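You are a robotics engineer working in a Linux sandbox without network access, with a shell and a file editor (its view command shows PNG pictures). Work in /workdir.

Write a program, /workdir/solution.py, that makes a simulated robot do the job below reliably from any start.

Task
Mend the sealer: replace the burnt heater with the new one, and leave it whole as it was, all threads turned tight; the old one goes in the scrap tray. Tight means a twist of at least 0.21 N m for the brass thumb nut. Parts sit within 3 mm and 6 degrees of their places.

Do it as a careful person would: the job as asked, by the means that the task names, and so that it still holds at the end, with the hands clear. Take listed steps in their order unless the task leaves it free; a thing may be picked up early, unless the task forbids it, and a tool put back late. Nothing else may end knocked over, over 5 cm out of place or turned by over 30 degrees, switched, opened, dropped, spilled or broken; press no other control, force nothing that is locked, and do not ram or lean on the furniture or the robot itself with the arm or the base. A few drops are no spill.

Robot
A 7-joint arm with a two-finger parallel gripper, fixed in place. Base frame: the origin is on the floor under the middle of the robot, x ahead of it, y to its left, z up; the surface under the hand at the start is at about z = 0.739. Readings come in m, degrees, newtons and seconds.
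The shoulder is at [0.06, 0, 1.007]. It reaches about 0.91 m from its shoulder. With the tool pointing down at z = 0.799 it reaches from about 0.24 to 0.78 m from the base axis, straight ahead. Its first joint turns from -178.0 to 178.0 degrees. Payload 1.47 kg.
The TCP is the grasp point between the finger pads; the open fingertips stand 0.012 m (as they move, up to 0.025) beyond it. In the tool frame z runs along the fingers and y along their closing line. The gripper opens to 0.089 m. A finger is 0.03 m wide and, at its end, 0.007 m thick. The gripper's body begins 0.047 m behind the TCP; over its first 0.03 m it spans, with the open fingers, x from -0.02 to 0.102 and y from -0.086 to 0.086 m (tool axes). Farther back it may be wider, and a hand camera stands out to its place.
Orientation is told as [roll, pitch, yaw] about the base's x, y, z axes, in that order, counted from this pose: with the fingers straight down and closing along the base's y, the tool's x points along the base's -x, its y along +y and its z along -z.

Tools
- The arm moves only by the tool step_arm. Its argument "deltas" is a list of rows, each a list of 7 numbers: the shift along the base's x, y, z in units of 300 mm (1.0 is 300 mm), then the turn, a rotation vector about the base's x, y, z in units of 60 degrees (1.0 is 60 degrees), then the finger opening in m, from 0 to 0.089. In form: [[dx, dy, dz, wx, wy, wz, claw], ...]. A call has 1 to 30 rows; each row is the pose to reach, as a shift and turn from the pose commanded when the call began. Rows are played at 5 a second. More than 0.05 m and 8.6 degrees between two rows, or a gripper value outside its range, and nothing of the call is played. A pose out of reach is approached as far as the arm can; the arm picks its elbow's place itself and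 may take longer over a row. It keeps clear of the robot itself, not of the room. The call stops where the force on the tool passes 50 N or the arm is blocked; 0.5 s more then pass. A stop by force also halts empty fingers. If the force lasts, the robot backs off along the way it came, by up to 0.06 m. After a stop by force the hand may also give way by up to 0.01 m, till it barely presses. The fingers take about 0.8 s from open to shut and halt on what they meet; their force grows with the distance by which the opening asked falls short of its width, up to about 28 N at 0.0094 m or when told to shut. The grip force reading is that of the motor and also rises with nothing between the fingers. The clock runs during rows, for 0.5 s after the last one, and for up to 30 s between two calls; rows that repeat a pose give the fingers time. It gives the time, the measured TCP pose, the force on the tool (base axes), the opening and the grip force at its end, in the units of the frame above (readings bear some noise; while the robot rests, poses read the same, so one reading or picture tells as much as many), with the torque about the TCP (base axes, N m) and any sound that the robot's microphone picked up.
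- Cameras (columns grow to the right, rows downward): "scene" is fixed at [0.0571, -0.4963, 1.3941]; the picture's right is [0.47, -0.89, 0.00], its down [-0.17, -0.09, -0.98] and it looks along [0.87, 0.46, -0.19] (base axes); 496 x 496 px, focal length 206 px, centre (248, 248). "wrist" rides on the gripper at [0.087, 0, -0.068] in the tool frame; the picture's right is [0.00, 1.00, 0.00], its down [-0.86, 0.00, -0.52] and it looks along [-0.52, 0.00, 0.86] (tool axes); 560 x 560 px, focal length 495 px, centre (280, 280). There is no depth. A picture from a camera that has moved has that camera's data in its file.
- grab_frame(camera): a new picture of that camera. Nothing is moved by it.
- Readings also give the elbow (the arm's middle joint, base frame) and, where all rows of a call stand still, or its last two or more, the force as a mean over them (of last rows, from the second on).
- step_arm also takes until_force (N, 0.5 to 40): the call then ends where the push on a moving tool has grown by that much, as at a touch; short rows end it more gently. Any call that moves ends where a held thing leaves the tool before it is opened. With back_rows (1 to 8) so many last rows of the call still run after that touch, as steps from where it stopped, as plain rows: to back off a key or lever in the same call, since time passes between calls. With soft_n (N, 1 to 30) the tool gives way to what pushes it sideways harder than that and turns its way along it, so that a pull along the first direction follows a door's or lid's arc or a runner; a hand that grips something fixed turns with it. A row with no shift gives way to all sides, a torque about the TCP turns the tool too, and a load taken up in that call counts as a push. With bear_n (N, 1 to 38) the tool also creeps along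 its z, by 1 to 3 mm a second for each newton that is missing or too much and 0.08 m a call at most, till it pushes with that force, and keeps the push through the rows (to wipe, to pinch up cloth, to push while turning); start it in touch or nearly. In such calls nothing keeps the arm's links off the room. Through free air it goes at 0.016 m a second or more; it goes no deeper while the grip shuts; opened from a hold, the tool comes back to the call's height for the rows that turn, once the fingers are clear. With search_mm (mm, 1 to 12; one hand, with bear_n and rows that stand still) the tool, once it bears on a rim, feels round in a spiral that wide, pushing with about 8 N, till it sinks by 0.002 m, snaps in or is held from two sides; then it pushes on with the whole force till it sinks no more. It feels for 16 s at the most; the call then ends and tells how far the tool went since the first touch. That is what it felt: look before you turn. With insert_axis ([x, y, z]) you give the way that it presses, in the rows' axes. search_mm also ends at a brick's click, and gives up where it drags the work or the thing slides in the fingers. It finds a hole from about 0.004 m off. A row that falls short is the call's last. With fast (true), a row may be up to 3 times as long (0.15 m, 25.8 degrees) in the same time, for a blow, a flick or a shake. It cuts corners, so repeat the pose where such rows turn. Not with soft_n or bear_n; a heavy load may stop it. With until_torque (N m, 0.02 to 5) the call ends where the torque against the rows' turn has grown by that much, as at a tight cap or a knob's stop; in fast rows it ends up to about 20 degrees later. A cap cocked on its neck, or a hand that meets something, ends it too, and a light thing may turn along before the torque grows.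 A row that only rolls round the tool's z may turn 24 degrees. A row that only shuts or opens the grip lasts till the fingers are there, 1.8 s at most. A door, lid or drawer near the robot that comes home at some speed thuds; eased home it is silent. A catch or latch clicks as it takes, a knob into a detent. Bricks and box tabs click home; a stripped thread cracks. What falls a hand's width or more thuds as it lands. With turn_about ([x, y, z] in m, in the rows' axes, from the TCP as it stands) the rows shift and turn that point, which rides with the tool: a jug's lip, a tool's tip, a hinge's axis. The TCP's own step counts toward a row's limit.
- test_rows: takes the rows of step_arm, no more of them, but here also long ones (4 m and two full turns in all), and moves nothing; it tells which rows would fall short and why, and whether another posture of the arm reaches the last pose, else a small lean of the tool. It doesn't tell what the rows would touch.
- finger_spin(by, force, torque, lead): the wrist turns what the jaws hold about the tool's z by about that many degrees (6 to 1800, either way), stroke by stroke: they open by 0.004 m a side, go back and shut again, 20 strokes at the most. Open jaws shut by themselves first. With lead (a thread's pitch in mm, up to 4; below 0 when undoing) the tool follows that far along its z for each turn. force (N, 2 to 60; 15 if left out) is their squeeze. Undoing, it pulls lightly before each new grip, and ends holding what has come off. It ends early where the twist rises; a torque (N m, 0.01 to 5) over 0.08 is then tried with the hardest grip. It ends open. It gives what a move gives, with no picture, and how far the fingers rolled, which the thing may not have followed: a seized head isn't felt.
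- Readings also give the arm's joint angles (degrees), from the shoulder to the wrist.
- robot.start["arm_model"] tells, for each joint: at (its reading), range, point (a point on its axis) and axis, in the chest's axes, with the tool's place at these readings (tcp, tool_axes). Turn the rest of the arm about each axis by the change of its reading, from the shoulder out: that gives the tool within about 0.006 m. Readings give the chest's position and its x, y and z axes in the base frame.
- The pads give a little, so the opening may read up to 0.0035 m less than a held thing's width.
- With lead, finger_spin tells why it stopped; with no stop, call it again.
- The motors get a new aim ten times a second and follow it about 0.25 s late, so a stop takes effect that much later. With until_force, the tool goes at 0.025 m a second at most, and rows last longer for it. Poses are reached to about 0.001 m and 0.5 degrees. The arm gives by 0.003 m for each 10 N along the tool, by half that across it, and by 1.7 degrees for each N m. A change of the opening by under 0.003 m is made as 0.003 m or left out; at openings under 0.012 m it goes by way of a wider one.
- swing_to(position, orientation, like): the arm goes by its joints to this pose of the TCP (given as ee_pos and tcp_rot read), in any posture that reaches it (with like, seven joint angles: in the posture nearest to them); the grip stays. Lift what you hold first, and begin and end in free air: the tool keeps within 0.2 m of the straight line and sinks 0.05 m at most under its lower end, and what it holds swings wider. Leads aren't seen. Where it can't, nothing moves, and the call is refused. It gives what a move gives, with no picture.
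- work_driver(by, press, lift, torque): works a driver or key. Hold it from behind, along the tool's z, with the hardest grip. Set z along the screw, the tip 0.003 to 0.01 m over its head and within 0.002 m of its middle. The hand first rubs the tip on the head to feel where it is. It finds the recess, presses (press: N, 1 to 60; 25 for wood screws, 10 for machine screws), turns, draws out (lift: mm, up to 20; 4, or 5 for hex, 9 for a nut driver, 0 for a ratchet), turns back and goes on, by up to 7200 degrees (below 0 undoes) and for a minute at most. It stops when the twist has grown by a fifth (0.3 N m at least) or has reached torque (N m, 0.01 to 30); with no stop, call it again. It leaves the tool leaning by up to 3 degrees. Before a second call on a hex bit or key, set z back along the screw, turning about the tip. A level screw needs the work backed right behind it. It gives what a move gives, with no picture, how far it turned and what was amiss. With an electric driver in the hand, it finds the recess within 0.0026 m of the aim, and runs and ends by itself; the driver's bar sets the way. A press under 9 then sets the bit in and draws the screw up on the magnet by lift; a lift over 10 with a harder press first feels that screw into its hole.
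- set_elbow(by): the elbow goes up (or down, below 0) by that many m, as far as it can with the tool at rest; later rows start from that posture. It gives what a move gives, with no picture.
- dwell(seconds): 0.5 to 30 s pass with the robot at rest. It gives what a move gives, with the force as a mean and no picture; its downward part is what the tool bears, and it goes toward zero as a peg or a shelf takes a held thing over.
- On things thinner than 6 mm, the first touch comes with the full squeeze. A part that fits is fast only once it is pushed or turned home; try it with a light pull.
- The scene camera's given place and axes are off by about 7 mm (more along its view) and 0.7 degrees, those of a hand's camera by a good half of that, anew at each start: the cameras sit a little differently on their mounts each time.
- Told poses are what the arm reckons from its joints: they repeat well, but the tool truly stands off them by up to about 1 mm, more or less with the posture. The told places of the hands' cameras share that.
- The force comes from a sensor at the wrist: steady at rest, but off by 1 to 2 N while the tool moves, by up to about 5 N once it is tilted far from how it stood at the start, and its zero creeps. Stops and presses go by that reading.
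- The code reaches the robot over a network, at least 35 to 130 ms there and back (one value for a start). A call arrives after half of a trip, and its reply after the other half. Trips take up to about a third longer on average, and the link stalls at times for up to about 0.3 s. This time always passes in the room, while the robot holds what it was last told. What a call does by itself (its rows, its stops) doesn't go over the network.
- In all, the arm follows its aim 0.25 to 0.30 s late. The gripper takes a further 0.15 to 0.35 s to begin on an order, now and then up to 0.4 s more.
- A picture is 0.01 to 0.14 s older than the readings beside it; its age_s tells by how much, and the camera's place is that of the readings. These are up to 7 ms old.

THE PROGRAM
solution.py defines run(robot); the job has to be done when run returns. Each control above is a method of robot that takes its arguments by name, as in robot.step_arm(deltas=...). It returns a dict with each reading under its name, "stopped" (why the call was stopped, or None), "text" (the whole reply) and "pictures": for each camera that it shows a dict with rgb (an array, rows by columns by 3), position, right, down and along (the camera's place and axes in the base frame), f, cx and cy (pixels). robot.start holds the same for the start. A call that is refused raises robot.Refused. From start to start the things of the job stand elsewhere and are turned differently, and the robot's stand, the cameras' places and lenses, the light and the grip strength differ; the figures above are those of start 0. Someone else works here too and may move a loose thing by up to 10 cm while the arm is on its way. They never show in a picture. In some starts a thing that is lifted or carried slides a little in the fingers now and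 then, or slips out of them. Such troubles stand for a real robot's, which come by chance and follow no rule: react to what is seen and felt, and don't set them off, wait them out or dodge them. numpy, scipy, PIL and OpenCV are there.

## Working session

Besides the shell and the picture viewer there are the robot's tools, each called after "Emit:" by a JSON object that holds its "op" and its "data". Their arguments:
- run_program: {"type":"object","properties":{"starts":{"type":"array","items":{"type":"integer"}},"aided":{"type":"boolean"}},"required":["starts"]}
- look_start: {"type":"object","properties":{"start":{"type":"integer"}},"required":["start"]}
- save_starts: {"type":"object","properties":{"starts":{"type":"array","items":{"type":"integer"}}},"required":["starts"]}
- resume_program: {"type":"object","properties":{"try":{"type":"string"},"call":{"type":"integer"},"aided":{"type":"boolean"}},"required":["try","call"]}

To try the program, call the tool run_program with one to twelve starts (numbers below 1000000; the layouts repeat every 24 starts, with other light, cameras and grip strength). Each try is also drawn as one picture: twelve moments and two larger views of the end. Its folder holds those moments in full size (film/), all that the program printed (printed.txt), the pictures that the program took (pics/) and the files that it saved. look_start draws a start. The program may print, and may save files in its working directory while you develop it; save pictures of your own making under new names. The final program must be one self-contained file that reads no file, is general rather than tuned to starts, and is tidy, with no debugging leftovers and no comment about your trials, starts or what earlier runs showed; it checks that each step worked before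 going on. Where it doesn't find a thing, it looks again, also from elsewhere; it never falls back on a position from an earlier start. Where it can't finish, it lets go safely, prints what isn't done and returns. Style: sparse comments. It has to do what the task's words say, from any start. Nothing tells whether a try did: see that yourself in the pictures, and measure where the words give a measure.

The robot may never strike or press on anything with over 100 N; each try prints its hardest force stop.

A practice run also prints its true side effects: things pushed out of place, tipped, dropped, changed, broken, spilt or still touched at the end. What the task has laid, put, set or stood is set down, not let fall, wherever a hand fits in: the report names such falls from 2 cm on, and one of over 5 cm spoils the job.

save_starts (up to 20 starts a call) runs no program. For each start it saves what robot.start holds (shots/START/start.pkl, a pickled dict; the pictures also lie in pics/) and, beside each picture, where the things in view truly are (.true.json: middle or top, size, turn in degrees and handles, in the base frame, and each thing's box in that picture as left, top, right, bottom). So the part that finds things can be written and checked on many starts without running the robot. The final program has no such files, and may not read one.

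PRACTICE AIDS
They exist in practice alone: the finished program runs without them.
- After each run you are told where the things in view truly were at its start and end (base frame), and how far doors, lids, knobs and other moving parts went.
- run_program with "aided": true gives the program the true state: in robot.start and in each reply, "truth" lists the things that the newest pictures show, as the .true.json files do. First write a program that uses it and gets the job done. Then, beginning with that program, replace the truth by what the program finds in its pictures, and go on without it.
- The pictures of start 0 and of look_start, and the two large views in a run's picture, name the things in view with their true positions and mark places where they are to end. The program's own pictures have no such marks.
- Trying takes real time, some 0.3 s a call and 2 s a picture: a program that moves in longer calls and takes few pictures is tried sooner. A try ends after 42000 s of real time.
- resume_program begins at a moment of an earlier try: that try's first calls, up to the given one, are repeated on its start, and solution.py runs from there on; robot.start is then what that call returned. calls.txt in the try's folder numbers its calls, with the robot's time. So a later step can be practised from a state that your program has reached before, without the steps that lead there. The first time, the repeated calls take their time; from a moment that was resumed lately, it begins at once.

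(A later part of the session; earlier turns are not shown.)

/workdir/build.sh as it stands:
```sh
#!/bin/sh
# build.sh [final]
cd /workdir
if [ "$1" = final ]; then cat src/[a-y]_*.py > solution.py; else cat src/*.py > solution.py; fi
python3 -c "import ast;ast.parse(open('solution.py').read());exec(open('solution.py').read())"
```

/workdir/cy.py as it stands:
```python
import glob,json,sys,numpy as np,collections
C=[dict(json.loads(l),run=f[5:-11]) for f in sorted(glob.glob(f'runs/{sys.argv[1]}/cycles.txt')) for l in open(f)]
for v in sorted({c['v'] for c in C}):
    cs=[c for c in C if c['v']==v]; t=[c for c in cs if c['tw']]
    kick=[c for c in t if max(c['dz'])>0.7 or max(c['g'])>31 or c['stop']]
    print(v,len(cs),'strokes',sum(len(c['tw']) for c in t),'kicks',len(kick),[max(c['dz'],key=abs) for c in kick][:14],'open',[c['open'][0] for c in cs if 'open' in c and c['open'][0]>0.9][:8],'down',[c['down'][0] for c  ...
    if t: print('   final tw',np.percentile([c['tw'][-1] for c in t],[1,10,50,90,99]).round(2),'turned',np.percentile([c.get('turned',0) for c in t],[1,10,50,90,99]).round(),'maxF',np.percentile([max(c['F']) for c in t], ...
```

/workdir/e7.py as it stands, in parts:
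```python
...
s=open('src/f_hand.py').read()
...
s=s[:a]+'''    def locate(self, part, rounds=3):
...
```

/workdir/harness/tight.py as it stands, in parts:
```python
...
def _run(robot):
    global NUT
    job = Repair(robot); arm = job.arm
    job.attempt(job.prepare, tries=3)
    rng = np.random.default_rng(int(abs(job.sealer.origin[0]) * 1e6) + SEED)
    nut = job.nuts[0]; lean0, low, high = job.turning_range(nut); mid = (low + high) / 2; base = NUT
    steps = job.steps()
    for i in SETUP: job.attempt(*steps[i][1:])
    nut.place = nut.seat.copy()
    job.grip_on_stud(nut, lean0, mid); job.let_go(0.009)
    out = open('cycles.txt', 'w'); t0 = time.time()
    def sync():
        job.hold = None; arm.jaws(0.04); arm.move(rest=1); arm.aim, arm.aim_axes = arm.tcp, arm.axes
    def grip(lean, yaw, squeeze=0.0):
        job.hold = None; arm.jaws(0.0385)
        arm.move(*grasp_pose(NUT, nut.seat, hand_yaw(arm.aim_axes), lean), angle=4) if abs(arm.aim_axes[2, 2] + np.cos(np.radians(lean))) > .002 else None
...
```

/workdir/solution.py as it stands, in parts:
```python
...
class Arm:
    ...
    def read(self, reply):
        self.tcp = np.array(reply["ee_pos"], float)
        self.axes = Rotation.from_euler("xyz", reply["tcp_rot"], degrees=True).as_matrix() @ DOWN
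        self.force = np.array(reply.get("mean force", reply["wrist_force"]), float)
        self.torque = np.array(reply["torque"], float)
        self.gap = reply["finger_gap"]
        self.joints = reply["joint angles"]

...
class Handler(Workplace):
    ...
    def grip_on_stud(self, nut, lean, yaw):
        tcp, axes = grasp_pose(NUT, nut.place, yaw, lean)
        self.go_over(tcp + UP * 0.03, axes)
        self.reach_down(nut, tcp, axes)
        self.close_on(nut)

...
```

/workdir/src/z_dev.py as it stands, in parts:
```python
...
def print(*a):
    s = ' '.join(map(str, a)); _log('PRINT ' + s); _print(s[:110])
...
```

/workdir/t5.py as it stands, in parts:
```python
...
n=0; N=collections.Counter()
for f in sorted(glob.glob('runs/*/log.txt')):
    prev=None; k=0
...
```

Emit:
{"op": "run_program", "data": {"starts": [136,137,124,118,132,138,140,142], "aided": true}}

```text
start 136: the program ran to its end; ended at 3340 s after 2472 calls; force stops 0; side effects: none; picture: runs/029_start136/film.png
truly, at the start (base frame, m): insulating washer middle [0.615, -0.292, 0.79], turned -104.0 degrees; insulating washer middle [0.598, -0.359, 0.79], turned -104.0 degrees; heater middle [0.708, -0.35, 0.756], turned -10.0 degrees; heater middle [0.598, -0.358, 0.806], turned -104.0 degrees; knurled fin wheel middle [0.615, -0.292, 0.831], turned -104.0 degrees; knurled fin wheel middle [0.598, -0.359, 0.831], turned -104.0 degrees; bronze wheel collar middle [0.615, -0.292, 0.85], turned -104.0 degrees; bronze wheel collar middle [0.598, -0.359, 0.85], turned -104.0 degrees; bearing bridge middle [0.606, -0.325, 0.862], turned -104.0 degrees; brass thumb nut middle [0.631, -0.228, 0.875], turned -104.0 degrees; brass thumb nut middle [0.582,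 -0.422, 0.875], turned -104.0 degrees; burnt heater middle [0.615, -0.292, 0.806], turned -104.0 degrees; scrap tray top [0.88, -0.024, 0.749], turned -104.0 degrees
truly, at the end (base frame, m): insulating washer middle [0.615, -0.292, 0.79], turned -104.0 degrees; heater middle [0.708, -0.35, 0.756], turned -10.0 degrees; knurled fin wheel middle [0.615, -0.292, 0.831], turned -104.0 degrees; knurled fin wheel middle [0.598, -0.359, 0.831], turned -104.0 degrees; bronze wheel collar middle [0.615, -0.292, 0.85], turned -105.0 degrees; bearing bridge middle [0.606, -0.326, 0.862], turned -104.0 degrees; brass thumb nut middle [0.631, -0.228, 0.875], turned -95.0 degrees; brass thumb nut middle [0.45, -0.45, 0.753], turned -58.0 degrees; burnt heater middle [0.615, -0.292, 0.806], turned -104.0 degrees; scrap tray middle [0.88, -0.024, 0.76], turned -104.0 degrees; leaflet middle [0.854, -0.525, 0.878], turned -115.0 degrees
cycles 150 real s 2639

start 137: the program ran to its end; ended at 3496 s after 2465 calls; force stops 1, the hardest at 194 N; side effects: none; picture: runs/029_start137/film.png
truly, at the start (base frame, m): insulating washer middle [0.623, -0.283, 0.78], turned -93.0 degrees; insulating washer middle [0.619, -0.351, 0.78], turned -93.0 degrees; heater middle [0.448, -0.215, 0.746], turned 103.0 degrees; heater middle [0.619, -0.351, 0.796], turned -93.0 degrees; knurled fin wheel middle [0.623, -0.283, 0.821], turned -93.0 degrees; knurled fin wheel middle [0.619, -0.351, 0.821], turned -93.0 degrees; bronze wheel collar middle [0.623, -0.283, 0.84], turned -93.0 degrees; bronze wheel collar middle [0.619, -0.351, 0.84], turned -93.0 degrees; bearing bridge middle [0.621, -0.317, 0.852], turned -93.0 degrees; brass thumb nut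 middle [0.626, -0.217, 0.865], turned -93.0 degrees; brass thumb nut middle [0.615, -0.417, 0.865], turned -93.0 degrees; burnt heater middle [0.623, -0.282, 0.796], turned -93.0 degrees; scrap tray top [0.83, 0.032, 0.739], turned -93.0 degrees
truly, at the end (base frame, m): insulating washer middle [0.623, -0.283, 0.78], turned -93.0 degrees; insulating washer middle [0.619, -0.351, 0.78], turned -93.0 degrees; heater middle [0.448, -0.215, 0.746], turned 103.0 degrees; knurled fin wheel middle [0.623, -0.283, 0.821], turned -93.0 degrees; knurled fin wheel middle [0.619, -0.351, 0.821], turned -93.0 degrees; bronze wheel collar middle [0.623, -0.283, 0.84], turned -93.0 degrees; bearing bridge middle [0.621, -0.317, 0.853], turned -93.0 degrees; brass thumb nut middle [0.626, -0.217, 0.865], turned -74.0 degrees; brass thumb nut middle [0.458, -0.368, 0.743], turned -49.0 degrees; burnt heater middle [0.623, -0.282, 0.796], turned -93.0 degrees; leaflet middle [0.919, -0.286, 0.868], turned -92.0 degrees
cycles 150 real s 2879

start 124: the program ran to its end; ended at 3234 s after 2548 calls; force stops 0; side effects: none; picture: runs/029_start124/film.png
truly, at the start (base frame, m): insulating washer middle [0.646, -0.144, 0.787], turned -86.0 degrees; insulating washer middle [0.651, -0.213, 0.787], turned -86.0 degrees; heater middle [0.515, 0.101, 0.753], turned 56.0 degrees; heater middle [0.651, -0.213, 0.803], turned -86.0 degrees; knurled fin wheel middle [0.646, -0.144, 0.827], turned -86.0 degrees; knurled fin wheel middle [0.651, -0.213, 0.827], turned -86.0 degrees; bronze wheel collar middle [0.646, -0.144, 0.847], turned -86.0 degrees; bronze wheel collar middle [0.651, -0.213, 0.847], turned -86.0 degrees; bearing bridge middle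 [0.648, -0.179, 0.859], turned -86.0 degrees; brass thumb nut middle [0.641, -0.079, 0.871], turned -86.0 degrees; brass thumb nut middle [0.656, -0.278, 0.871], turned -86.0 degrees; burnt heater middle [0.646, -0.144, 0.803], turned -86.0 degrees; scrap tray top [0.81, 0.195, 0.746], turned -86.0 degrees
truly, at the end (base frame, m): insulating washer middle [0.646, -0.144, 0.787], turned -86.0 degrees; insulating washer middle [0.651, -0.213, 0.787], turned -86.0 degrees; heater middle [0.515, 0.101, 0.753], turned 56.0 degrees; knurled fin wheel middle [0.646, -0.144, 0.827], turned -86.0 degrees; knurled fin wheel middle [0.651, -0.213, 0.827], turned -86.0 degrees; bronze wheel collar middle [0.645, -0.144, 0.847], turned -85.0 degrees; bearing bridge middle [0.648, -0.179, 0.859], turned -85.0 degrees; brass thumb nut middle [0.641, -0.079, 0.871], turned -64.0 degrees; burnt heater middle [0.646, -0.144, 0.803], turned -86.0 degrees; scrap tray top [0.81, 0.195, 0.746], turned -86.0 degrees; leaflet middle [0.968, -0.194, 0.874], turned -74.0 degrees; scrap tray middle [0.81, 0.195, 0.757], turned -86.0 degrees
cycles 150 real s 2674

start 118: the program ran to its end; ended at 3467 s after 2581 calls; force stops 0; side effects: none; picture: runs/029_start118/film.png
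truly, at the start (base frame, m): insulating washer middle [0.467, -0.525, 0.789], turned -122.0 degrees; heater middle [0.326, -0.532, 0.755], turned 154.0 degrees; knurled fin wheel middle [0.467, -0.525, 0.83], turned -122.0 degrees; knurled fin wheel middle [0.43, -0.584, 0.83], turned -122.0 degrees; bronze wheel collar middle [0.467, -0.525, 0.849], turned -122.0 degrees; bearing bridge middle [0.448, -0.555, 0.861], turned -122.0 degrees; brass thumb nut middle [0.501, -0.47, 0.874], turned -122.0 degrees; brass thumb nut middle [0.396, -0.64, 0.874], turned -122.0 degrees; burnt heater middle [0.467, -0.525, 0.805], turned -122.0 degrees; scrap tray top [0.799, -0.348, 0.748], turned -122.0 degrees
truly, at the end (base frame, m): insulating washer middle [0.467, -0.525, 0.789], turned -122.0 degrees; heater middle [0.326, -0.532, 0.755], turned 154.0 degrees; knurled fin wheel middle [0.467, -0.525, 0.83], turned -122.0 degrees; knurled fin wheel middle [0.43, -0.584, 0.83], turned -122.0 degrees; bronze wheel collar middle [0.467, -0.525, 0.849], turned -122.0 degrees; bearing bridge middle [0.448, -0.555, 0.861], turned -122.0 degrees; brass thumb nut middle [0.501, -0.47, 0.874], turned -97.0 degrees; brass thumb nut middle [0.263, -0.627, 0.752], turned 43.0 degrees; burnt heater middle [0.467, -0.525, 0.805], turned -122.0 degrees; scrap tray top [0.799, -0.348, 0.748], turned -122.0 degrees; leaflet middle [0.713, -0.723, 0.877], turned -109.0 degrees; scrap tray middle [0.799, -0.348, 0.759], turned -122.0 degrees
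cycles 150 real s 2778

start 132: the program ran to its end; ended at 3792 s after 2579 calls; force stops 2, the hardest at 50 N; side effects: none; picture: runs/029_start132/film.png
truly, at the start (base frame, m): insulating washer middle [0.622, -0.2, 0.789], turned -95.0 degrees; insulating washer middle [0.617, -0.269, 0.789], turned -95.0 degrees; heater middle [0.49, -0.279, 0.755], turned 129.0 degrees; heater middle [0.617, -0.269, 0.805], turned -95.0 degrees; knurled fin wheel middle [0.622, -0.2, 0.83], turned -95.0 degrees; knurled fin wheel middle [0.617, -0.269, 0.83], turned -95.0 degrees; bronze wheel collar middle [0.622, -0.2, 0.849], turned -95.0 degrees; bronze wheel collar middle [0.617, -0.269, 0.849], turned -95.0 degrees; bearing bridge middle [0.62, -0.235, 0.861], turned -95.0 degrees; brass thumb nut middle [0.628, -0.135, 0.874], turned -95.0 degrees; brass thumb nut middle [0.611, -0.334, 0.874], turned -95.0 degrees; burnt heater middle [0.622, -0.2, 0.805], turned -95.0 degrees; scrap tray top [0.839, 0.109, 0.748], turned -95.0 degrees
truly, at the end (base frame, m): insulating washer middle [0.622, -0.2, 0.789], turned -95.0 degrees; heater middle [0.49, -0.279, 0.755], turned 129.0 degrees; knurled fin wheel middle [0.622, -0.2, 0.83], turned -95.0 degrees; knurled fin wheel middle [0.617, -0.269, 0.83], turned -95.0 degrees; bronze wheel collar middle [0.622, -0.2, 0.849], turned -95.0 degrees; bearing bridge middle [0.62, -0.235, 0.861], turned -95.0 degrees; brass thumb nut middle [0.628, -0.135, 0.874], turned -63.0 degrees; brass thumb nut middle [0.487, -0.385, 0.752], turned -48.0 degrees; burnt heater middle [0.622, -0.2, 0.805], turned -95.0 degrees; scrap tray middle [0.839, 0.109, 0.759], turned -95.0 degrees; leaflet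 middle [0.945, -0.292, 0.877], turned -85.0 degrees
Trying again: the left thumb nut was not gripped
cycles 150 real s 3179

start 138: the program ran to its end; ended at 3580 s after 2519 calls; force stops 0; side effects: none; picture: runs/029_start138/film.png
truly, at the start (base frame, m): insulating washer middle [0.662, 0.182, 0.79], turned -54.0 degrees; insulating washer middle [0.703, 0.126, 0.79], turned -54.0 degrees; heater middle [0.548, 0.123, 0.756], turned -74.0 degrees; heater middle [0.702, 0.126, 0.806], turned -54.0 degrees; knurled fin wheel middle [0.662, 0.182, 0.831], turned -54.0 degrees; knurled fin wheel middle [0.703, 0.126, 0.831], turned -54.0 degrees; bronze wheel collar middle [0.662, 0.182, 0.85], turned -54.0 degrees; bronze wheel collar middle [0.703, 0.126, 0.85], turned -54.0 degrees; bearing bridge middle [0.682, 0.154, 0.862], turned -54.0 degrees; brass thumb nut middle [0.624, 0.236, 0.875], turned -54.0 degrees; brass thumb nut middle [0.741, 0.073, 0.875], turned -54.0 degrees; burnt heater middle [0.662, 0.182, 0.806], turned -54.0 degrees; scrap tray top [0.628, 0.558, 0.749], turned -54.0 degrees
truly, at the end (base frame, m): insulating washer middle [0.662, 0.182, 0.79], turned -54.0 degrees; heater middle [0.548, 0.123, 0.756], turned -74.0 degrees; knurled fin wheel middle [0.662, 0.182, 0.831], turned -54.0 degrees; bronze wheel collar middle [0.662, 0.182, 0.85], turned -54.0 degrees; bearing bridge middle [0.682, 0.154, 0.862], turned -55.0 degrees; brass thumb nut middle [0.624, 0.236, 0.875], turned -13.0 degrees; brass thumb nut middle [0.678, -0.045, 0.753], turned -9.0 degrees; burnt heater middle [0.662, 0.182, 0.806], turned -54.0 degrees; scrap tray top [0.628, 0.558, 0.749], turned -54.0 degrees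; leaflet middle [0.904, 0.332, 0.878], turned -70.0 degrees; scrap tray middle [0.628, 0.558, 0.76], turned -54.0 degrees
cycles 150 real s 3073

start 140: the program ran to its end; ended at 3791 s after 2568 calls; force stops 2, the hardest at 50 N; side effects: none; picture: runs/029_start140/film.png
truly, at the start (base frame, m): insulating washer middle [0.624, 0.277, 0.776], turned -50.0 degrees; insulating washer middle [0.669, 0.224, 0.776], turned -50.0 degrees; heater middle [0.474, 0.42, 0.742], turned -54.0 degrees; heater middle [0.669, 0.224, 0.792], turned -50.0 degrees; knurled fin wheel middle [0.624, 0.277, 0.817], turned -50.0 degrees; knurled fin wheel middle [0.669, 0.224, 0.817], turned -50.0 degrees; bronze wheel collar middle [0.624, 0.277, 0.836], turned -50.0 degrees; bronze wheel collar middle [0.669, 0.224, 0.836], turned -50.0 degrees; bearing bridge middle [0.646, 0.25, 0.848], turned -50.0 degrees; brass thumb nut middle [0.581, 0.327, 0.861], turned -50.0 degrees; brass thumb nut middle [0.711, 0.174, 0.861], turned -50.0 degrees; burnt heater middle [0.624, 0.277, 0.792], turned -50.0 degrees; scrap tray top [0.557, 0.648, 0.735], turned -50.0 degrees
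truly, at the end (base frame, m): insulating washer middle [0.624, 0.277, 0.776], turned -50.0 degrees; heater middle [0.474, 0.42, 0.742], turned -54.0 degrees; knurled fin wheel middle [0.624, 0.277, 0.817], turned -50.0 degrees; bronze wheel collar middle [0.624, 0.277, 0.836], turned -50.0 degrees; bearing bridge middle [0.647, 0.251, 0.848], turned -49.0 degrees; brass thumb nut middle [0.581, 0.327, 0.861], turned -22.0 degrees; burnt heater middle [0.624, 0.277, 0.792], turned -50.0 degrees; scrap tray top [0.557, 0.648, 0.735], turned -50.0 degrees; leaflet middle [0.866, 0.372, 0.864], turned -38.0 degrees; scrap tray middle [0.557, 0.648, 0.746], turned -50.0 degrees
Trying again: a move was stopped (stopped in row 3: the held thing left the tool; the commanded pose is now th
cycles 150 real s 3246

start 142: the program ran to its end; ended at 3648 s after 2595 calls; force stops 1, the hardest at 185 N; side effects: none; picture: runs/029_start142/film.png
truly, at the start (base frame, m): heater middle [0.326, -0.532, 0.741], turned 154.0 degrees; knurled fin wheel middle [0.467, -0.525, 0.816], turned -122.0 degrees; knurled fin wheel middle [0.43, -0.584, 0.816], turned -122.0 degrees; bearing bridge middle [0.448, -0.555, 0.847], turned -122.0 degrees; brass thumb nut middle [0.501, -0.47, 0.86], turned -122.0 degrees; brass thumb nut middle [0.396, -0.64, 0.86], turned -122.0 degrees; scrap tray top [0.799, -0.348, 0.734], turned -122.0 degrees
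truly, at the end (base frame, m): insulating washer middle [0.467, -0.525, 0.775], turned -122.0 degrees; heater middle [0.326, -0.532, 0.741], turned 154.0 degrees; knurled fin wheel middle [0.467, -0.525, 0.816], turned -122.0 degrees; knurled fin wheel middle [0.43, -0.584, 0.816], turned -122.0 degrees; bronze wheel collar middle [0.467, -0.525, 0.835], turned -122.0 degrees; bearing bridge middle [0.448, -0.555, 0.847], turned -122.0 degrees; brass thumb nut middle [0.501, -0.47, 0.86], turned -108.0 degrees; brass thumb nut middle [0.262, -0.628, 0.738], turned 43.0 degrees; burnt heater middle [0.467, -0.525, 0.791], turned -122.0 degrees; scrap tray top [0.799, -0.348, 0.734], turned -122.0 degrees; leaflet middle [0.713, -0.723, 0.863], turned -109.0 degrees; scrap tray middle [0.799, -0.348, 0.745], turned -122.0 degrees
Trying again: the bridge did not come off
cycles 150 real s 3028
```

```bash
cd /workdir; python3 cy.py '029*'; python3 - <<'E'
import glob,json
for f in sorted(glob.glob('runs/029*/cycles.txt')):
    C=[json.loads(l) for l in open(f)]
    for i,c in enumerate(C):
        bad=[k for k in ('open','down') if k in c and (c[k][0]>0.9 or c[k][1] and 'torque' not in c[k][1])]
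        if bad or c['tw'] and (max(c['dz'])>0.7 or c['stop']):
            j=max(range(len(c['dz'])),key=lambda j:c['dz'][j]) if c['dz'] else 0
            print(f[14:17],i,c['v'],[(k,c[k][0],(c[k][1] or '')[55:68]) for k in bad],c['tw'][:j+1],c['dz'][j:j+1],[s[15:17]+s[55:68] for s in c['stop']],c.get('turned'))
    print('   yaws',' '.join(f"{c['v']}{c['yaw']:.0f}" for c in C if c.get('yaw')))
E
```

```text
A 600 strokes 4816 kicks 2 [-0.9, -1.5] open [4.9] down [] err Counter({None: 600})
   final tw [0.31 0.36 0.43 0.49 0.53] turned [ 4.  5. 14. 25. 33.] maxF [2.1 4.3 5.4] noise 0.062
B 600 strokes 598 kicks 2 [1.6, 5.6] open [] down [] err Counter({None: 600})
   final tw [-0.33 -0.3  -0.2  -0.01  0.36] turned [-0.  1. 10. 26. 39.] maxF [1.  1.7 2.6] noise 0.0
   yaws A-85 B-83 A-85 B-82 A-85 B-82 A-86 B-86 A-128 B-126 A-123 B-121 A-118 B-116 A-113 B-111 A-109 B-106 A-104 B-102 A-99 B-98
124 0 A [('open', 4.9, '')] [0.45] [-0.1] [] 5.2
   yaws A-114 B-112 A-110 B-107 A-105 B-103 A-100 B-98 A-95 B-92 A-90 B-87 A-85 B-83 A-80 B-77 A-76 B-74 A-72 B-69 A-67 B-65
132 11 B [] [0.35] [1.6] [] 39.1
132 120 A [] [-0.2] [-0.9] ['2:t at 50 N (th'] 1.1
   yaws A-61 B-65 A-70 B-69 A-67 B-64 A-67 B-63 A-70 B-68 A-67 B-72 A-71 B-69 A-62 B-60 A-64 B-61 A-62 B-60 A-63 B-60
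136 1 B [] [0.25] [5.6] [] 39.8
   yaws A-68 B-143 A-141 B-139 A-137 B-134 A-132 B-130 A-128 B-126 A-124 B-121 A-119 B-116 A-114 B-111 A-108 B-106 A-103 B-101 A-98 B-96
137 73 B [('open', 0.4, 't at 194 N (t')] [] [] [] None
   yaws A-55 B-52 A-54 B-53 A-55 B-55 A-55 B-53 A-56 B-54 A-55 B-100 A-98 B-96 A-93 B-90 A-87 B-85 A-82 B-80 A-78 B-75
   yaws A-15 B-16 A-15 B-17 A-16 B-13 A-15 B-14 A-15 B-16 A-15 B-17 A-15 B-16 A-17 B-14 A-16 B-14 A-17 B-15 A-17 B-15
140 62 A [] [0.13] [-0.3] ['1:t at 50 N (th'] 1.4
   yaws A-18 B-20 A-18 B-18 A-20 B-19 A-19 B-17 A-19 B-19 A-19 B-17 A-20 B-28 A-27 B-25 A-19 B-20 A-18 B-20 A-19 B-19
142 95 B [('open', -2.0, 't at 185 N (t')] [] [] [] None
   yaws A-84 B-83 A-85 B-86 A-85 B-85 A-85 B-83 A-86 B-83 A-85 B-84 A-85 B-86 A-126 B-123 A-121 B-119 A-116 B-114 A-112 B-109
```

```bash
cd /workdir && python3 - <<'E'
import glob,numpy as np
n=0;out=[]
for f in sorted(glob.glob('runs/*/log.txt')):
    prev=None
    for l in open(f):
        w=l.split()
        if len(w)>7 and w[3].startswith('p') and w[5].startswith('F'):
            p=np.array(eval(w[3][1:]))
            if prev and 'unscrew.grip_on_stud.close_on' in prev[0] and p[0]<0:
                n+=1; out.append(round(p[2]-prev[1][2],1))
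            prev=(w[2],p)
print(n,sorted(out)[-5:],sorted(out)[:3])
s=open('harness/tight.py').read()
s=s.replace('''    for i in SETUP: job.attempt''','''    if SNUG: job.tighten = lambda *a: True
    for i in SETUP: job.attempt''')
open('harness/tight.py','w').write(s)
E
cat > cy2.py <<'E'
import glob,json,sys
for f in sorted(glob.glob(f'runs/{sys.argv[1]}/cycles.txt')):
    C=[json.loads(l) for l in open(f)]
    for i,c in enumerate(C):
        bad=[k for k in ('open','down') if k in c and (c[k][0]>0.9 or c[k][1] and 'torque' not in c[k][1])]
        if bad or c['tw'] and (max(c['dz'])>0.7 or c['stop']):
            j=max(range(len(c['dz'])),key=lambda j:c['dz'][j]) if c['dz'] else 0
            print(f[14:17],i,c['v'],[(k,c[k][0],(c[k][1] or '')[55:68]) for k in bad],c['tw'][:j+1],c['dz'][j:j+1],[s[15:17]+s[55:68] for s in c['stop']],c.get('turned'))
    print('  ',f[14:17],'yaws',' '.join(f"{c['yaw']:.0f}" for c in C if c.get('yaw')))
E
./build.sh && cat harness/tight.py >> solution.py && cat >> solution.py <<'E'
SEED=2; CYCLES=80; SETUP=[0,1,2,9,10,11]; SNUG=True
VARIANTS=dict(A=dict(how='steps',step=2))
E
```

```text
132 [np.float64(0.1), np.float64(0.2), np.float64(0.2), np.float64(0.3), np.float64(0.5)] [np.float64(-1.3), np.float64(-1.0), np.float64(-0.8)]
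```

Emit:
{"op": "run_program", "data": {"starts": [136,137,124,118,132,138,140,142,141,134,120,121], "aided": true}}

```text
start 136: the program ran to its end; ended at 2706 s after 1989 calls; force stops 0; side effects: none; picture: runs/030_start136/film.png
truly, at the start (base frame, m): insulating washer middle [0.615, -0.292, 0.79], turned -104.0 degrees; insulating washer middle [0.598, -0.359, 0.79], turned -104.0 degrees; heater middle [0.708, -0.35, 0.756], turned -10.0 degrees; heater middle [0.598, -0.358, 0.806], turned -104.0 degrees; knurled fin wheel middle [0.615, -0.292, 0.831], turned -104.0 degrees; knurled fin wheel middle [0.598, -0.359, 0.831], turned -104.0 degrees; bronze wheel collar middle [0.615, -0.292, 0.85], turned -104.0 degrees; bronze wheel collar middle [0.598, -0.359, 0.85], turned -104.0 degrees; bearing bridge middle [0.606, -0.325, 0.862], turned -104.0 degrees; brass thumb nut middle [0.631, -0.228, 0.875], turned -104.0 degrees; brass thumb nut middle [0.582, -0.422, 0.875], turned -104.0 degrees; burnt heater middle [0.615, -0.292, 0.806], turned -104.0 degrees; scrap tray top [0.88, -0.024, 0.749], turned -104.0 degrees
truly, at the end (base frame, m): insulating washer middle [0.615, -0.292, 0.79], turned -104.0 degrees; heater middle [0.708, -0.35, 0.756], turned -10.0 degrees; knurled fin wheel middle [0.615, -0.292, 0.831], turned -104.0 degrees; knurled fin wheel middle [0.598, -0.359, 0.831], turned -104.0 degrees; bronze wheel collar middle [0.615, -0.292, 0.85], turned -104.0 degrees; bearing bridge middle [0.606, -0.326, 0.862], turned -105.0 degrees; brass thumb nut middle [0.631, -0.228, 0.875], turned -77.0 degrees; brass thumb nut middle [0.582, -0.422, 0.875], turned -75.0 degrees; burnt heater middle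 [0.615, -0.292, 0.806], turned -104.0 degrees; scrap tray middle [0.88, -0.024, 0.76], turned -104.0 degrees; leaflet middle [0.854, -0.525, 0.878], turned -115.0 degrees
cycles 80 real s 2473

start 137: the program ran to its end; ended at 2512 s after 1822 calls; force stops 1, the hardest at 50 N; side effects: none; picture: runs/030_start137/film.png
truly, at the start (base frame, m): insulating washer middle [0.623, -0.283, 0.78], turned -93.0 degrees; insulating washer middle [0.619, -0.351, 0.78], turned -93.0 degrees; heater middle [0.448, -0.215, 0.746], turned 103.0 degrees; heater middle [0.619, -0.351, 0.796], turned -93.0 degrees; knurled fin wheel middle [0.623, -0.283, 0.821], turned -93.0 degrees; knurled fin wheel middle [0.619, -0.351, 0.821], turned -93.0 degrees; bronze wheel collar middle [0.623, -0.283, 0.84], turned -93.0 degrees; bronze wheel collar middle [0.619, -0.351, 0.84], turned -93.0 degrees; bearing bridge middle [0.621, -0.317, 0.852], turned -93.0 degrees; brass thumb nut middle [0.626, -0.217, 0.865], turned -93.0 degrees; brass thumb nut middle [0.615, -0.417, 0.865], turned -93.0 degrees; burnt heater middle [0.623, -0.282, 0.796], turned -93.0 degrees; scrap tray top [0.83, 0.032, 0.739], turned -93.0 degrees
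truly, at the end (base frame, m): insulating washer middle [0.623, -0.283, 0.78], turned -93.0 degrees; insulating washer middle [0.619, -0.351, 0.78], turned -93.0 degrees; heater middle [0.448, -0.215, 0.746], turned 103.0 degrees; knurled fin wheel middle [0.623, -0.283, 0.821], turned -93.0 degrees; knurled fin wheel middle [0.619, -0.351, 0.821], turned -93.0 degrees; bronze wheel collar middle [0.623, -0.283, 0.84], turned -93.0 degrees; bearing bridge middle [0.621, -0.317, 0.852], turned -93.0 degrees; brass thumb nut middle [0.626, -0.217, 0.865], turned -77.0 degrees; brass thumb nut middle [0.615, -0.417, 0.865], turned -66.0 degrees; burnt heater middle [0.623, -0.282, 0.796], turned -93.0 degrees; leaflet middle [0.919, -0.286, 0.868], turned -92.0 degrees
cycles 80 real s 2118

start 124: the program ran to its end; ended at 2605 s after 2005 calls; force stops 0; side effects: none; picture: runs/030_start124/film.png
truly, at the start (base frame, m): insulating washer middle [0.646, -0.144, 0.787], turned -86.0 degrees; insulating washer middle [0.651, -0.213, 0.787], turned -86.0 degrees; heater middle [0.515, 0.101, 0.753], turned 56.0 degrees; heater middle [0.651, -0.213, 0.803], turned -86.0 degrees; knurled fin wheel middle [0.646, -0.144, 0.827], turned -86.0 degrees; knurled fin wheel middle [0.651, -0.213, 0.827], turned -86.0 degrees; bronze wheel collar middle [0.646, -0.144, 0.847], turned -86.0 degrees; bronze wheel collar middle [0.651, -0.213, 0.847], turned -86.0 degrees; bearing bridge middle [0.648, -0.179, 0.859], turned -86.0 degrees; brass thumb nut middle [0.641, -0.079, 0.871], turned -86.0 degrees; brass thumb nut middle [0.656, -0.278, 0.871], turned -86.0 degrees; burnt heater middle [0.646, -0.144, 0.803], turned -86.0 degrees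; scrap tray top [0.81, 0.195, 0.746], turned -86.0 degrees
truly, at the end (base frame, m): insulating washer middle [0.646, -0.144, 0.787], turned -86.0 degrees; insulating washer middle [0.651, -0.213, 0.787], turned -86.0 degrees; heater middle [0.515, 0.101, 0.753], turned 56.0 degrees; knurled fin wheel middle [0.646, -0.144, 0.827], turned -86.0 degrees; knurled fin wheel middle [0.651, -0.213, 0.827], turned -86.0 degrees; bronze wheel collar middle [0.646, -0.144, 0.847], turned -86.0 degrees; bearing bridge middle [0.649, -0.179, 0.859], turned -86.0 degrees; brass thumb nut middle [0.641, -0.079, 0.871], turned -60.0 degrees; burnt heater middle [0.646, -0.144, 0.803], turned -86.0 degrees; scrap tray top [0.81, 0.195, 0.746], turned -86.0 degrees; leaflet middle [0.968, -0.194, 0.874], turned -74.0 degrees; scrap tray middle [0.81, 0.195, 0.757], turned -86.0 degrees
cycles 80 real s 2400

start 118: the program ran to its end; ended at 2662 s after 1922 calls; force stops 1, the hardest at 167 N; side effects: none; picture: runs/030_start118/film.png
truly, at the start (base frame, m): insulating washer middle [0.467, -0.525, 0.789], turned -122.0 degrees; heater middle [0.326, -0.532, 0.755], turned 154.0 degrees; knurled fin wheel middle [0.467, -0.525, 0.83], turned -122.0 degrees; knurled fin wheel middle [0.43, -0.584, 0.83], turned -122.0 degrees; bronze wheel collar middle [0.467, -0.525, 0.849], turned -122.0 degrees; bearing bridge middle [0.448, -0.555, 0.861], turned -122.0 degrees; brass thumb nut middle [0.501, -0.47, 0.874], turned -122.0 degrees; brass thumb nut middle [0.396, -0.64, 0.874], turned -122.0 degrees; burnt heater middle [0.467, -0.525, 0.805], turned -122.0 degrees; scrap tray top [0.799, -0.348, 0.748], turned -122.0 degrees
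truly, at the end (base frame, m): insulating washer middle [0.467, -0.525, 0.789], turned -122.0 degrees; heater middle [0.326, -0.532, 0.755], turned 154.0 degrees; knurled fin wheel middle [0.467, -0.525, 0.83], turned -122.0 degrees; knurled fin wheel middle [0.43, -0.584, 0.83], turned -122.0 degrees; bronze wheel collar middle [0.467, -0.525, 0.849], turned -122.0 degrees; bearing bridge middle [0.448, -0.554, 0.861], turned -122.0 degrees; brass thumb nut middle [0.501, -0.47, 0.874], turned -117.0 degrees; brass thumb nut middle [0.396, -0.64, 0.874], turned -15.0 degrees; burnt heater middle [0.467, -0.525, 0.805], turned -122.0 degrees; scrap tray top [0.799, -0.348, 0.748], turned -122.0 degrees; leaflet middle [0.713, -0.723, 0.877], turned -109.0 degrees; scrap tray middle [0.799, -0.348, 0.759], turned -122.0 degrees
cycles 80 real s 2169

start 132: the program ran to its end; ended at 2831 s after 1966 calls; force stops 0; side effects: none; picture: runs/030_start132/film.png
truly, at the start (base frame, m): insulating washer middle [0.622, -0.2, 0.789], turned -95.0 degrees; insulating washer middle [0.617, -0.269, 0.789], turned -95.0 degrees; heater middle [0.49, -0.279, 0.755], turned 129.0 degrees; heater middle [0.617, -0.269, 0.805], turned -95.0 degrees; knurled fin wheel middle [0.622, -0.2, 0.83], turned -95.0 degrees; knurled fin wheel middle [0.617, -0.269, 0.83], turned -95.0 degrees; bronze wheel collar middle [0.622, -0.2, 0.849], turned -95.0 degrees; bronze wheel collar middle [0.617, -0.269, 0.849], turned -95.0 degrees; bearing bridge middle [0.62, -0.235, 0.861], turned -95.0 degrees; brass thumb nut middle [0.628, -0.135, 0.874], turned -95.0 degrees; brass thumb nut middle [0.611, -0.334, 0.874], turned -95.0 degrees; burnt heater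 middle [0.622, -0.2, 0.805], turned -95.0 degrees; scrap tray top [0.839, 0.109, 0.748], turned -95.0 degrees
truly, at the end (base frame, m): insulating washer middle [0.622, -0.2, 0.789], turned -95.0 degrees; heater middle [0.49, -0.279, 0.755], turned 129.0 degrees; knurled fin wheel middle [0.622, -0.2, 0.83], turned -95.0 degrees; knurled fin wheel middle [0.617, -0.269, 0.83], turned -95.0 degrees; bronze wheel collar middle [0.622, -0.2, 0.849], turned -95.0 degrees; bearing bridge middle [0.62, -0.235, 0.861], turned -95.0 degrees; brass thumb nut middle [0.628, -0.135, 0.874], turned -69.0 degrees; brass thumb nut middle [0.611, -0.334, 0.874], turned -58.0 degrees; burnt heater middle [0.622, -0.2, 0.805], turned -95.0 degrees; scrap tray middle [0.839, 0.109, 0.759], turned -95.0 degrees; leaflet middle [0.945, -0.292, 0.877], turned -85.0 degrees
cycles 80 real s 2589

start 138: the program ran to its end; ended at 2676 s after 1969 calls; force stops 2, the hardest at 50 N; side effects: none; picture: runs/030_start138/film.png
truly, at the start (base frame, m): insulating washer middle [0.662, 0.182, 0.79], turned -54.0 degrees; insulating washer middle [0.703, 0.126, 0.79], turned -54.0 degrees; heater middle [0.548, 0.123, 0.756], turned -74.0 degrees; heater middle [0.702, 0.126, 0.806], turned -54.0 degrees; knurled fin wheel middle [0.662, 0.182, 0.831], turned -54.0 degrees; knurled fin wheel middle [0.703, 0.126, 0.831], turned -54.0 degrees; bronze wheel collar middle [0.662, 0.182, 0.85], turned -54.0 degrees; bronze wheel collar middle [0.703, 0.126, 0.85], turned -54.0 degrees; bearing bridge middle [0.682, 0.154, 0.862], turned -54.0 degrees; brass thumb nut middle [0.624, 0.236, 0.875], turned -54.0 degrees; brass thumb nut middle [0.741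, 0.073, 0.875], turned -54.0 degrees; burnt heater middle [0.662, 0.182, 0.806], turned -54.0 degrees; scrap tray top [0.628, 0.558, 0.749], turned -54.0 degrees
truly, at the end (base frame, m): insulating washer middle [0.662, 0.182, 0.79], turned -54.0 degrees; heater middle [0.548, 0.123, 0.756], turned -74.0 degrees; knurled fin wheel middle [0.662, 0.182, 0.831], turned -54.0 degrees; bronze wheel collar middle [0.662, 0.182, 0.85], turned -54.0 degrees; bearing bridge middle [0.682, 0.154, 0.862], turned -54.0 degrees; brass thumb nut middle [0.624, 0.236, 0.875], turned -23.0 degrees; burnt heater middle [0.662, 0.182, 0.806], turned -54.0 degrees; scrap tray top [0.628, 0.558, 0.749], turned -54.0 degrees; leaflet middle [0.904, 0.332, 0.878], turned -70.0 degrees; scrap tray middle [0.628, 0.558, 0.76], turned -54.0 degrees
cycles 80 real s 2475

start 140: the program ran to its end; ended at 2852 s after 1981 calls; force stops 0; side effects: none; picture: runs/030_start140/film.png
truly, at the start (base frame, m): insulating washer middle [0.624, 0.277, 0.776], turned -50.0 degrees; insulating washer middle [0.669, 0.224, 0.776], turned -50.0 degrees; heater middle [0.474, 0.42, 0.742], turned -54.0 degrees; heater middle [0.669, 0.224, 0.792], turned -50.0 degrees; knurled fin wheel middle [0.624, 0.277, 0.817], turned -50.0 degrees; knurled fin wheel middle [0.669, 0.224, 0.817], turned -50.0 degrees; bronze wheel collar middle [0.624, 0.277, 0.836], turned -50.0 degrees; bronze wheel collar middle [0.669, 0.224, 0.836], turned -50.0 degrees; bearing bridge middle [0.646, 0.25, 0.848], turned -50.0 degrees; brass thumb nut middle [0.581, 0.327, 0.861], turned -50.0 degrees; brass thumb nut middle [0.711, 0.174, 0.861], turned -50.0 degrees; burnt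 heater middle [0.624, 0.277, 0.792], turned -50.0 degrees; scrap tray top [0.557, 0.648, 0.735], turned -50.0 degrees
truly, at the end (base frame, m): insulating washer middle [0.624, 0.277, 0.776], turned -50.0 degrees; heater middle [0.474, 0.42, 0.742], turned -54.0 degrees; knurled fin wheel middle [0.624, 0.277, 0.817], turned -50.0 degrees; bronze wheel collar middle [0.624, 0.277, 0.836], turned -50.0 degrees; bearing bridge middle [0.647, 0.251, 0.848], turned -49.0 degrees; brass thumb nut middle [0.581, 0.327, 0.861], turned -23.0 degrees; burnt heater middle [0.624, 0.277, 0.792], turned -50.0 degrees; scrap tray top [0.557, 0.648, 0.735], turned -50.0 degrees; leaflet middle [0.866, 0.372, 0.864], turned -38.0 degrees; scrap tray middle [0.557, 0.648, 0.746], turned -50.0 degrees
cycles 80 real s 2624

start 142: the program ran to its end; ended at 2851 s after 2012 calls; force stops 0; side effects: none; picture: runs/030_start142/film.png
truly, at the start (base frame, m): heater middle [0.326, -0.532, 0.741], turned 154.0 degrees; knurled fin wheel middle [0.467, -0.525, 0.816], turned -122.0 degrees; knurled fin wheel middle [0.43, -0.584, 0.816], turned -122.0 degrees; bearing bridge middle [0.448, -0.555, 0.847], turned -122.0 degrees; brass thumb nut middle [0.501, -0.47, 0.86], turned -122.0 degrees; brass thumb nut middle [0.396, -0.64, 0.86], turned -122.0 degrees; scrap tray top [0.799, -0.348, 0.734], turned -122.0 degrees
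truly, at the end (base frame, m): insulating washer middle [0.467, -0.525, 0.775], turned -122.0 degrees; heater middle [0.326, -0.532, 0.741], turned 154.0 degrees; knurled fin wheel middle [0.467, -0.525, 0.816], turned -122.0 degrees; knurled fin wheel middle [0.43, -0.584, 0.816], turned -122.0 degrees; bronze wheel collar middle [0.467, -0.525, 0.835], turned -122.0 degrees; bearing bridge middle [0.448, -0.555, 0.847], turned -122.0 degrees; brass thumb nut middle [0.501, -0.47, 0.86], turned -108.0 degrees; brass thumb nut middle [0.396, -0.64, 0.86], turned -16.0 degrees; burnt heater middle [0.467, -0.525, 0.791], turned -122.0 degrees; scrap tray top [0.799, -0.348, 0.734], turned -122.0 degrees; leaflet middle [0.713, -0.723, 0.863], turned -109.0 degrees; scrap tray middle [0.799, -0.348, 0.745], turned -122.0 degrees
Trying again: the left thumb nut did not come off
cycles 80 real s 2376

start 141: the program ran to its end; ended at 2469 s after 1876 calls; force stops 1, the hardest at 207 N; side effects: none; picture: runs/030_start141/film.png
truly, at the start (base frame, m): insulating washer middle [0.653, 0.233, 0.786], turned -52.0 degrees; insulating washer middle [0.696, 0.179, 0.786], turned -52.0 degrees; heater middle [0.567, 0.117, 0.752], turned 160.0 degrees; heater middle [0.696, 0.179, 0.802], turned -52.0 degrees; knurled fin wheel middle [0.653, 0.233, 0.826], turned -52.0 degrees; knurled fin wheel middle [0.696, 0.179, 0.826], turned -52.0 degrees; bronze wheel collar middle [0.653, 0.233, 0.846], turned -52.0 degrees; bearing bridge middle [0.675, 0.206, 0.858], turned -52.0 degrees; brass thumb nut middle [0.613, 0.284, 0.87], turned -52.0 degrees; brass thumb nut middle [0.737, 0.127, 0.87], turned -52.0 degrees; burnt heater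 middle [0.653, 0.233, 0.802], turned -52.0 degrees; scrap tray top [0.6, 0.606, 0.745], turned -52.0 degrees
truly, at the end (base frame, m): insulating washer middle [0.653, 0.233, 0.786], turned -52.0 degrees; insulating washer middle [0.696, 0.179, 0.786], turned -52.0 degrees; heater middle [0.567, 0.117, 0.752], turned 160.0 degrees; knurled fin wheel middle [0.653, 0.233, 0.826], turned -52.0 degrees; bronze wheel collar middle [0.653, 0.233, 0.846], turned -52.0 degrees; bearing bridge middle [0.675, 0.205, 0.858], turned -52.0 degrees; brass thumb nut middle [0.613, 0.284, 0.87], turned -50.0 degrees; burnt heater middle [0.653, 0.233, 0.802], turned -52.0 degrees; scrap tray top [0.6, 0.606, 0.745], turned -52.0 degrees; scrap tray middle [0.6, 0.606, 0.756], turned -52.0 degrees; leaflet middle [0.962, 0.368, 0.873], turned -50.0 degrees
cycles 80 real s 2129

start 134: the program ran to its end; ended at 3120 s after 2152 calls; force stops 1, the hardest at 50 N; side effects: none; picture: runs/030_start134/film.png
truly, at the start (base frame, m): insulating washer middle [0.713, 0.122, 0.785], turned -55.0 degrees; insulating washer middle [0.753, 0.065, 0.785], turned -55.0 degrees; heater middle [0.635, -0.001, 0.751], turned 98.0 degrees; heater middle [0.753, 0.065, 0.801], turned -55.0 degrees; knurled fin wheel middle [0.713, 0.122, 0.825], turned -55.0 degrees; knurled fin wheel middle [0.753, 0.065, 0.825], turned -55.0 degrees; bronze wheel collar middle [0.713, 0.122, 0.845], turned -55.0 degrees; bronze wheel collar middle [0.753, 0.065, 0.845], turned -55.0 degrees; bearing bridge middle [0.733, 0.093, 0.857], turned -55.0 degrees; brass thumb nut middle [0.676, 0.175, 0.869], turned -55.0 degrees; brass thumb nut middle [0.79, 0.011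, 0.869], turned -55.0 degrees; burnt heater middle [0.713, 0.122, 0.801], turned -55.0 degrees; scrap tray top [0.551, 0.288, 0.744], turned 83.0 degrees
truly, at the end (base frame, m): insulating washer middle [0.713, 0.122, 0.785], turned -55.0 degrees; heater middle [0.635, -0.001, 0.751], turned 98.0 degrees; knurled fin wheel middle [0.713, 0.122, 0.825], turned -55.0 degrees; bronze wheel collar middle [0.713, 0.122, 0.845], turned -55.0 degrees; bearing bridge middle [0.733, 0.094, 0.857], turned -55.0 degrees; brass thumb nut middle [0.676, 0.175, 0.869], turned -28.0 degrees; burnt heater middle [0.713, 0.122, 0.801], turned -55.0 degrees; scrap tray top [0.551, 0.288, 0.744], turned 83.0 degrees; scrap tray middle [0.551, 0.288, 0.755], turned 83.0 degrees; leaflet middle [0.949, 0.276, 0.872], turned -39.0 degrees
cycles 80 real s 2717

start 120: the program ran to its end; ended at 2751 s after 1999 calls; force stops 1, the hardest at 50 N; side effects: none; picture: runs/030_start120/film.png
truly, at the start (base frame, m): insulating washer middle [0.682, -0.063, 0.785], turned -77.0 degrees; insulating washer middle [0.698, -0.13, 0.785], turned -77.0 degrees; heater middle [0.714, 0.131, 0.751], turned -47.0 degrees; heater middle [0.698, -0.13, 0.801], turned -77.0 degrees; knurled fin wheel middle [0.682, -0.063, 0.825], turned -77.0 degrees; knurled fin wheel middle [0.698, -0.13, 0.825], turned -77.0 degrees; bronze wheel collar middle [0.682, -0.063, 0.845], turned -77.0 degrees; bronze wheel collar middle [0.698, -0.13, 0.845], turned -77.0 degrees; bearing bridge middle [0.69, -0.096, 0.857], turned -77.0 degrees; brass thumb nut middle [0.667, 0.001, 0.869], turned -77.0 degrees; brass thumb nut middle [0.713, -0.194, 0.869], turned -77.0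 degrees; burnt heater middle [0.682, -0.063, 0.801], turned -77.0 degrees; scrap tray top [0.793, 0.298, 0.744], turned -77.0 degrees
truly, at the end (base frame, m): insulating washer middle [0.682, -0.063, 0.785], turned -77.0 degrees; insulating washer middle [0.698, -0.13, 0.785], turned -77.0 degrees; heater middle [0.714, 0.131, 0.751], turned -47.0 degrees; heater middle [0.698, -0.13, 0.801], turned -77.0 degrees; knurled fin wheel middle [0.682, -0.063, 0.825], turned -77.0 degrees; knurled fin wheel middle [0.698, -0.13, 0.825], turned -77.0 degrees; bronze wheel collar middle [0.682, -0.063, 0.845], turned -77.0 degrees; bearing bridge middle [0.691, -0.096, 0.857], turned -77.0 degrees; brass thumb nut middle [0.667, 0.001, 0.869], turned -50.0 degrees; brass thumb nut middle [0.713, -0.194, 0.869], turned -43.0 degrees; burnt heater middle [0.682, -0.063, 0.801], turned -77.0 degrees; scrap tray top [0.793, 0.298, 0.744], turned -77.0 degrees; leaflet middle [0.972, -0.121, 0.873], turned -92.0 degrees; scrap tray middle [0.793, 0.298, 0.755], turned -77.0 degrees
cycles 80 real s 2520

start 121: the program ran to its end; ended at 2777 s after 2003 calls; force stops 0; side effects: none; picture: runs/030_start121/film.png
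truly, at the start (base frame, m): heater middle [0.363, -0.384, 0.752], turned -130.0 degrees; knurled fin wheel middle [0.44, -0.472, 0.826], turned -131.0 degrees; knurled fin wheel middle [0.394, -0.524, 0.826], turned -131.0 degrees; bearing bridge middle [0.417, -0.498, 0.858], turned -131.0 degrees; brass thumb nut middle [0.483, -0.423, 0.87], turned -131.0 degrees; brass thumb nut middle [0.351, -0.573, 0.87], turned -131.0 degrees; scrap tray top [0.798, -0.354, 0.745], turned -131.0 degrees
truly, at the end (base frame, m): insulating washer middle [0.44, -0.472, 0.786], turned -131.0 degrees; heater middle [0.363, -0.384, 0.752], turned -130.0 degrees; knurled fin wheel middle [0.44, -0.472, 0.826], turned -131.0 degrees; knurled fin wheel middle [0.394, -0.524, 0.826], turned -131.0 degrees; bronze wheel collar middle [0.44, -0.472, 0.846], turned -131.0 degrees; bearing bridge middle [0.417, -0.498, 0.858], turned -132.0 degrees; brass thumb nut middle [0.483, -0.423, 0.87], turned -110.0 degrees; brass thumb nut middle [0.351, -0.573, 0.87], turned -88.0 degrees; burnt heater middle [0.44, -0.472, 0.802], turned -131.0 degrees; scrap tray top [0.798, -0.354, 0.745], turned -131.0 degrees; scrap tray middle [0.798, -0.354, 0.756], turned -131.0 degrees; leaflet middle [0.576, -0.786, 0.873], turned -143.0 degrees
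cycles 80 real s 2555
```

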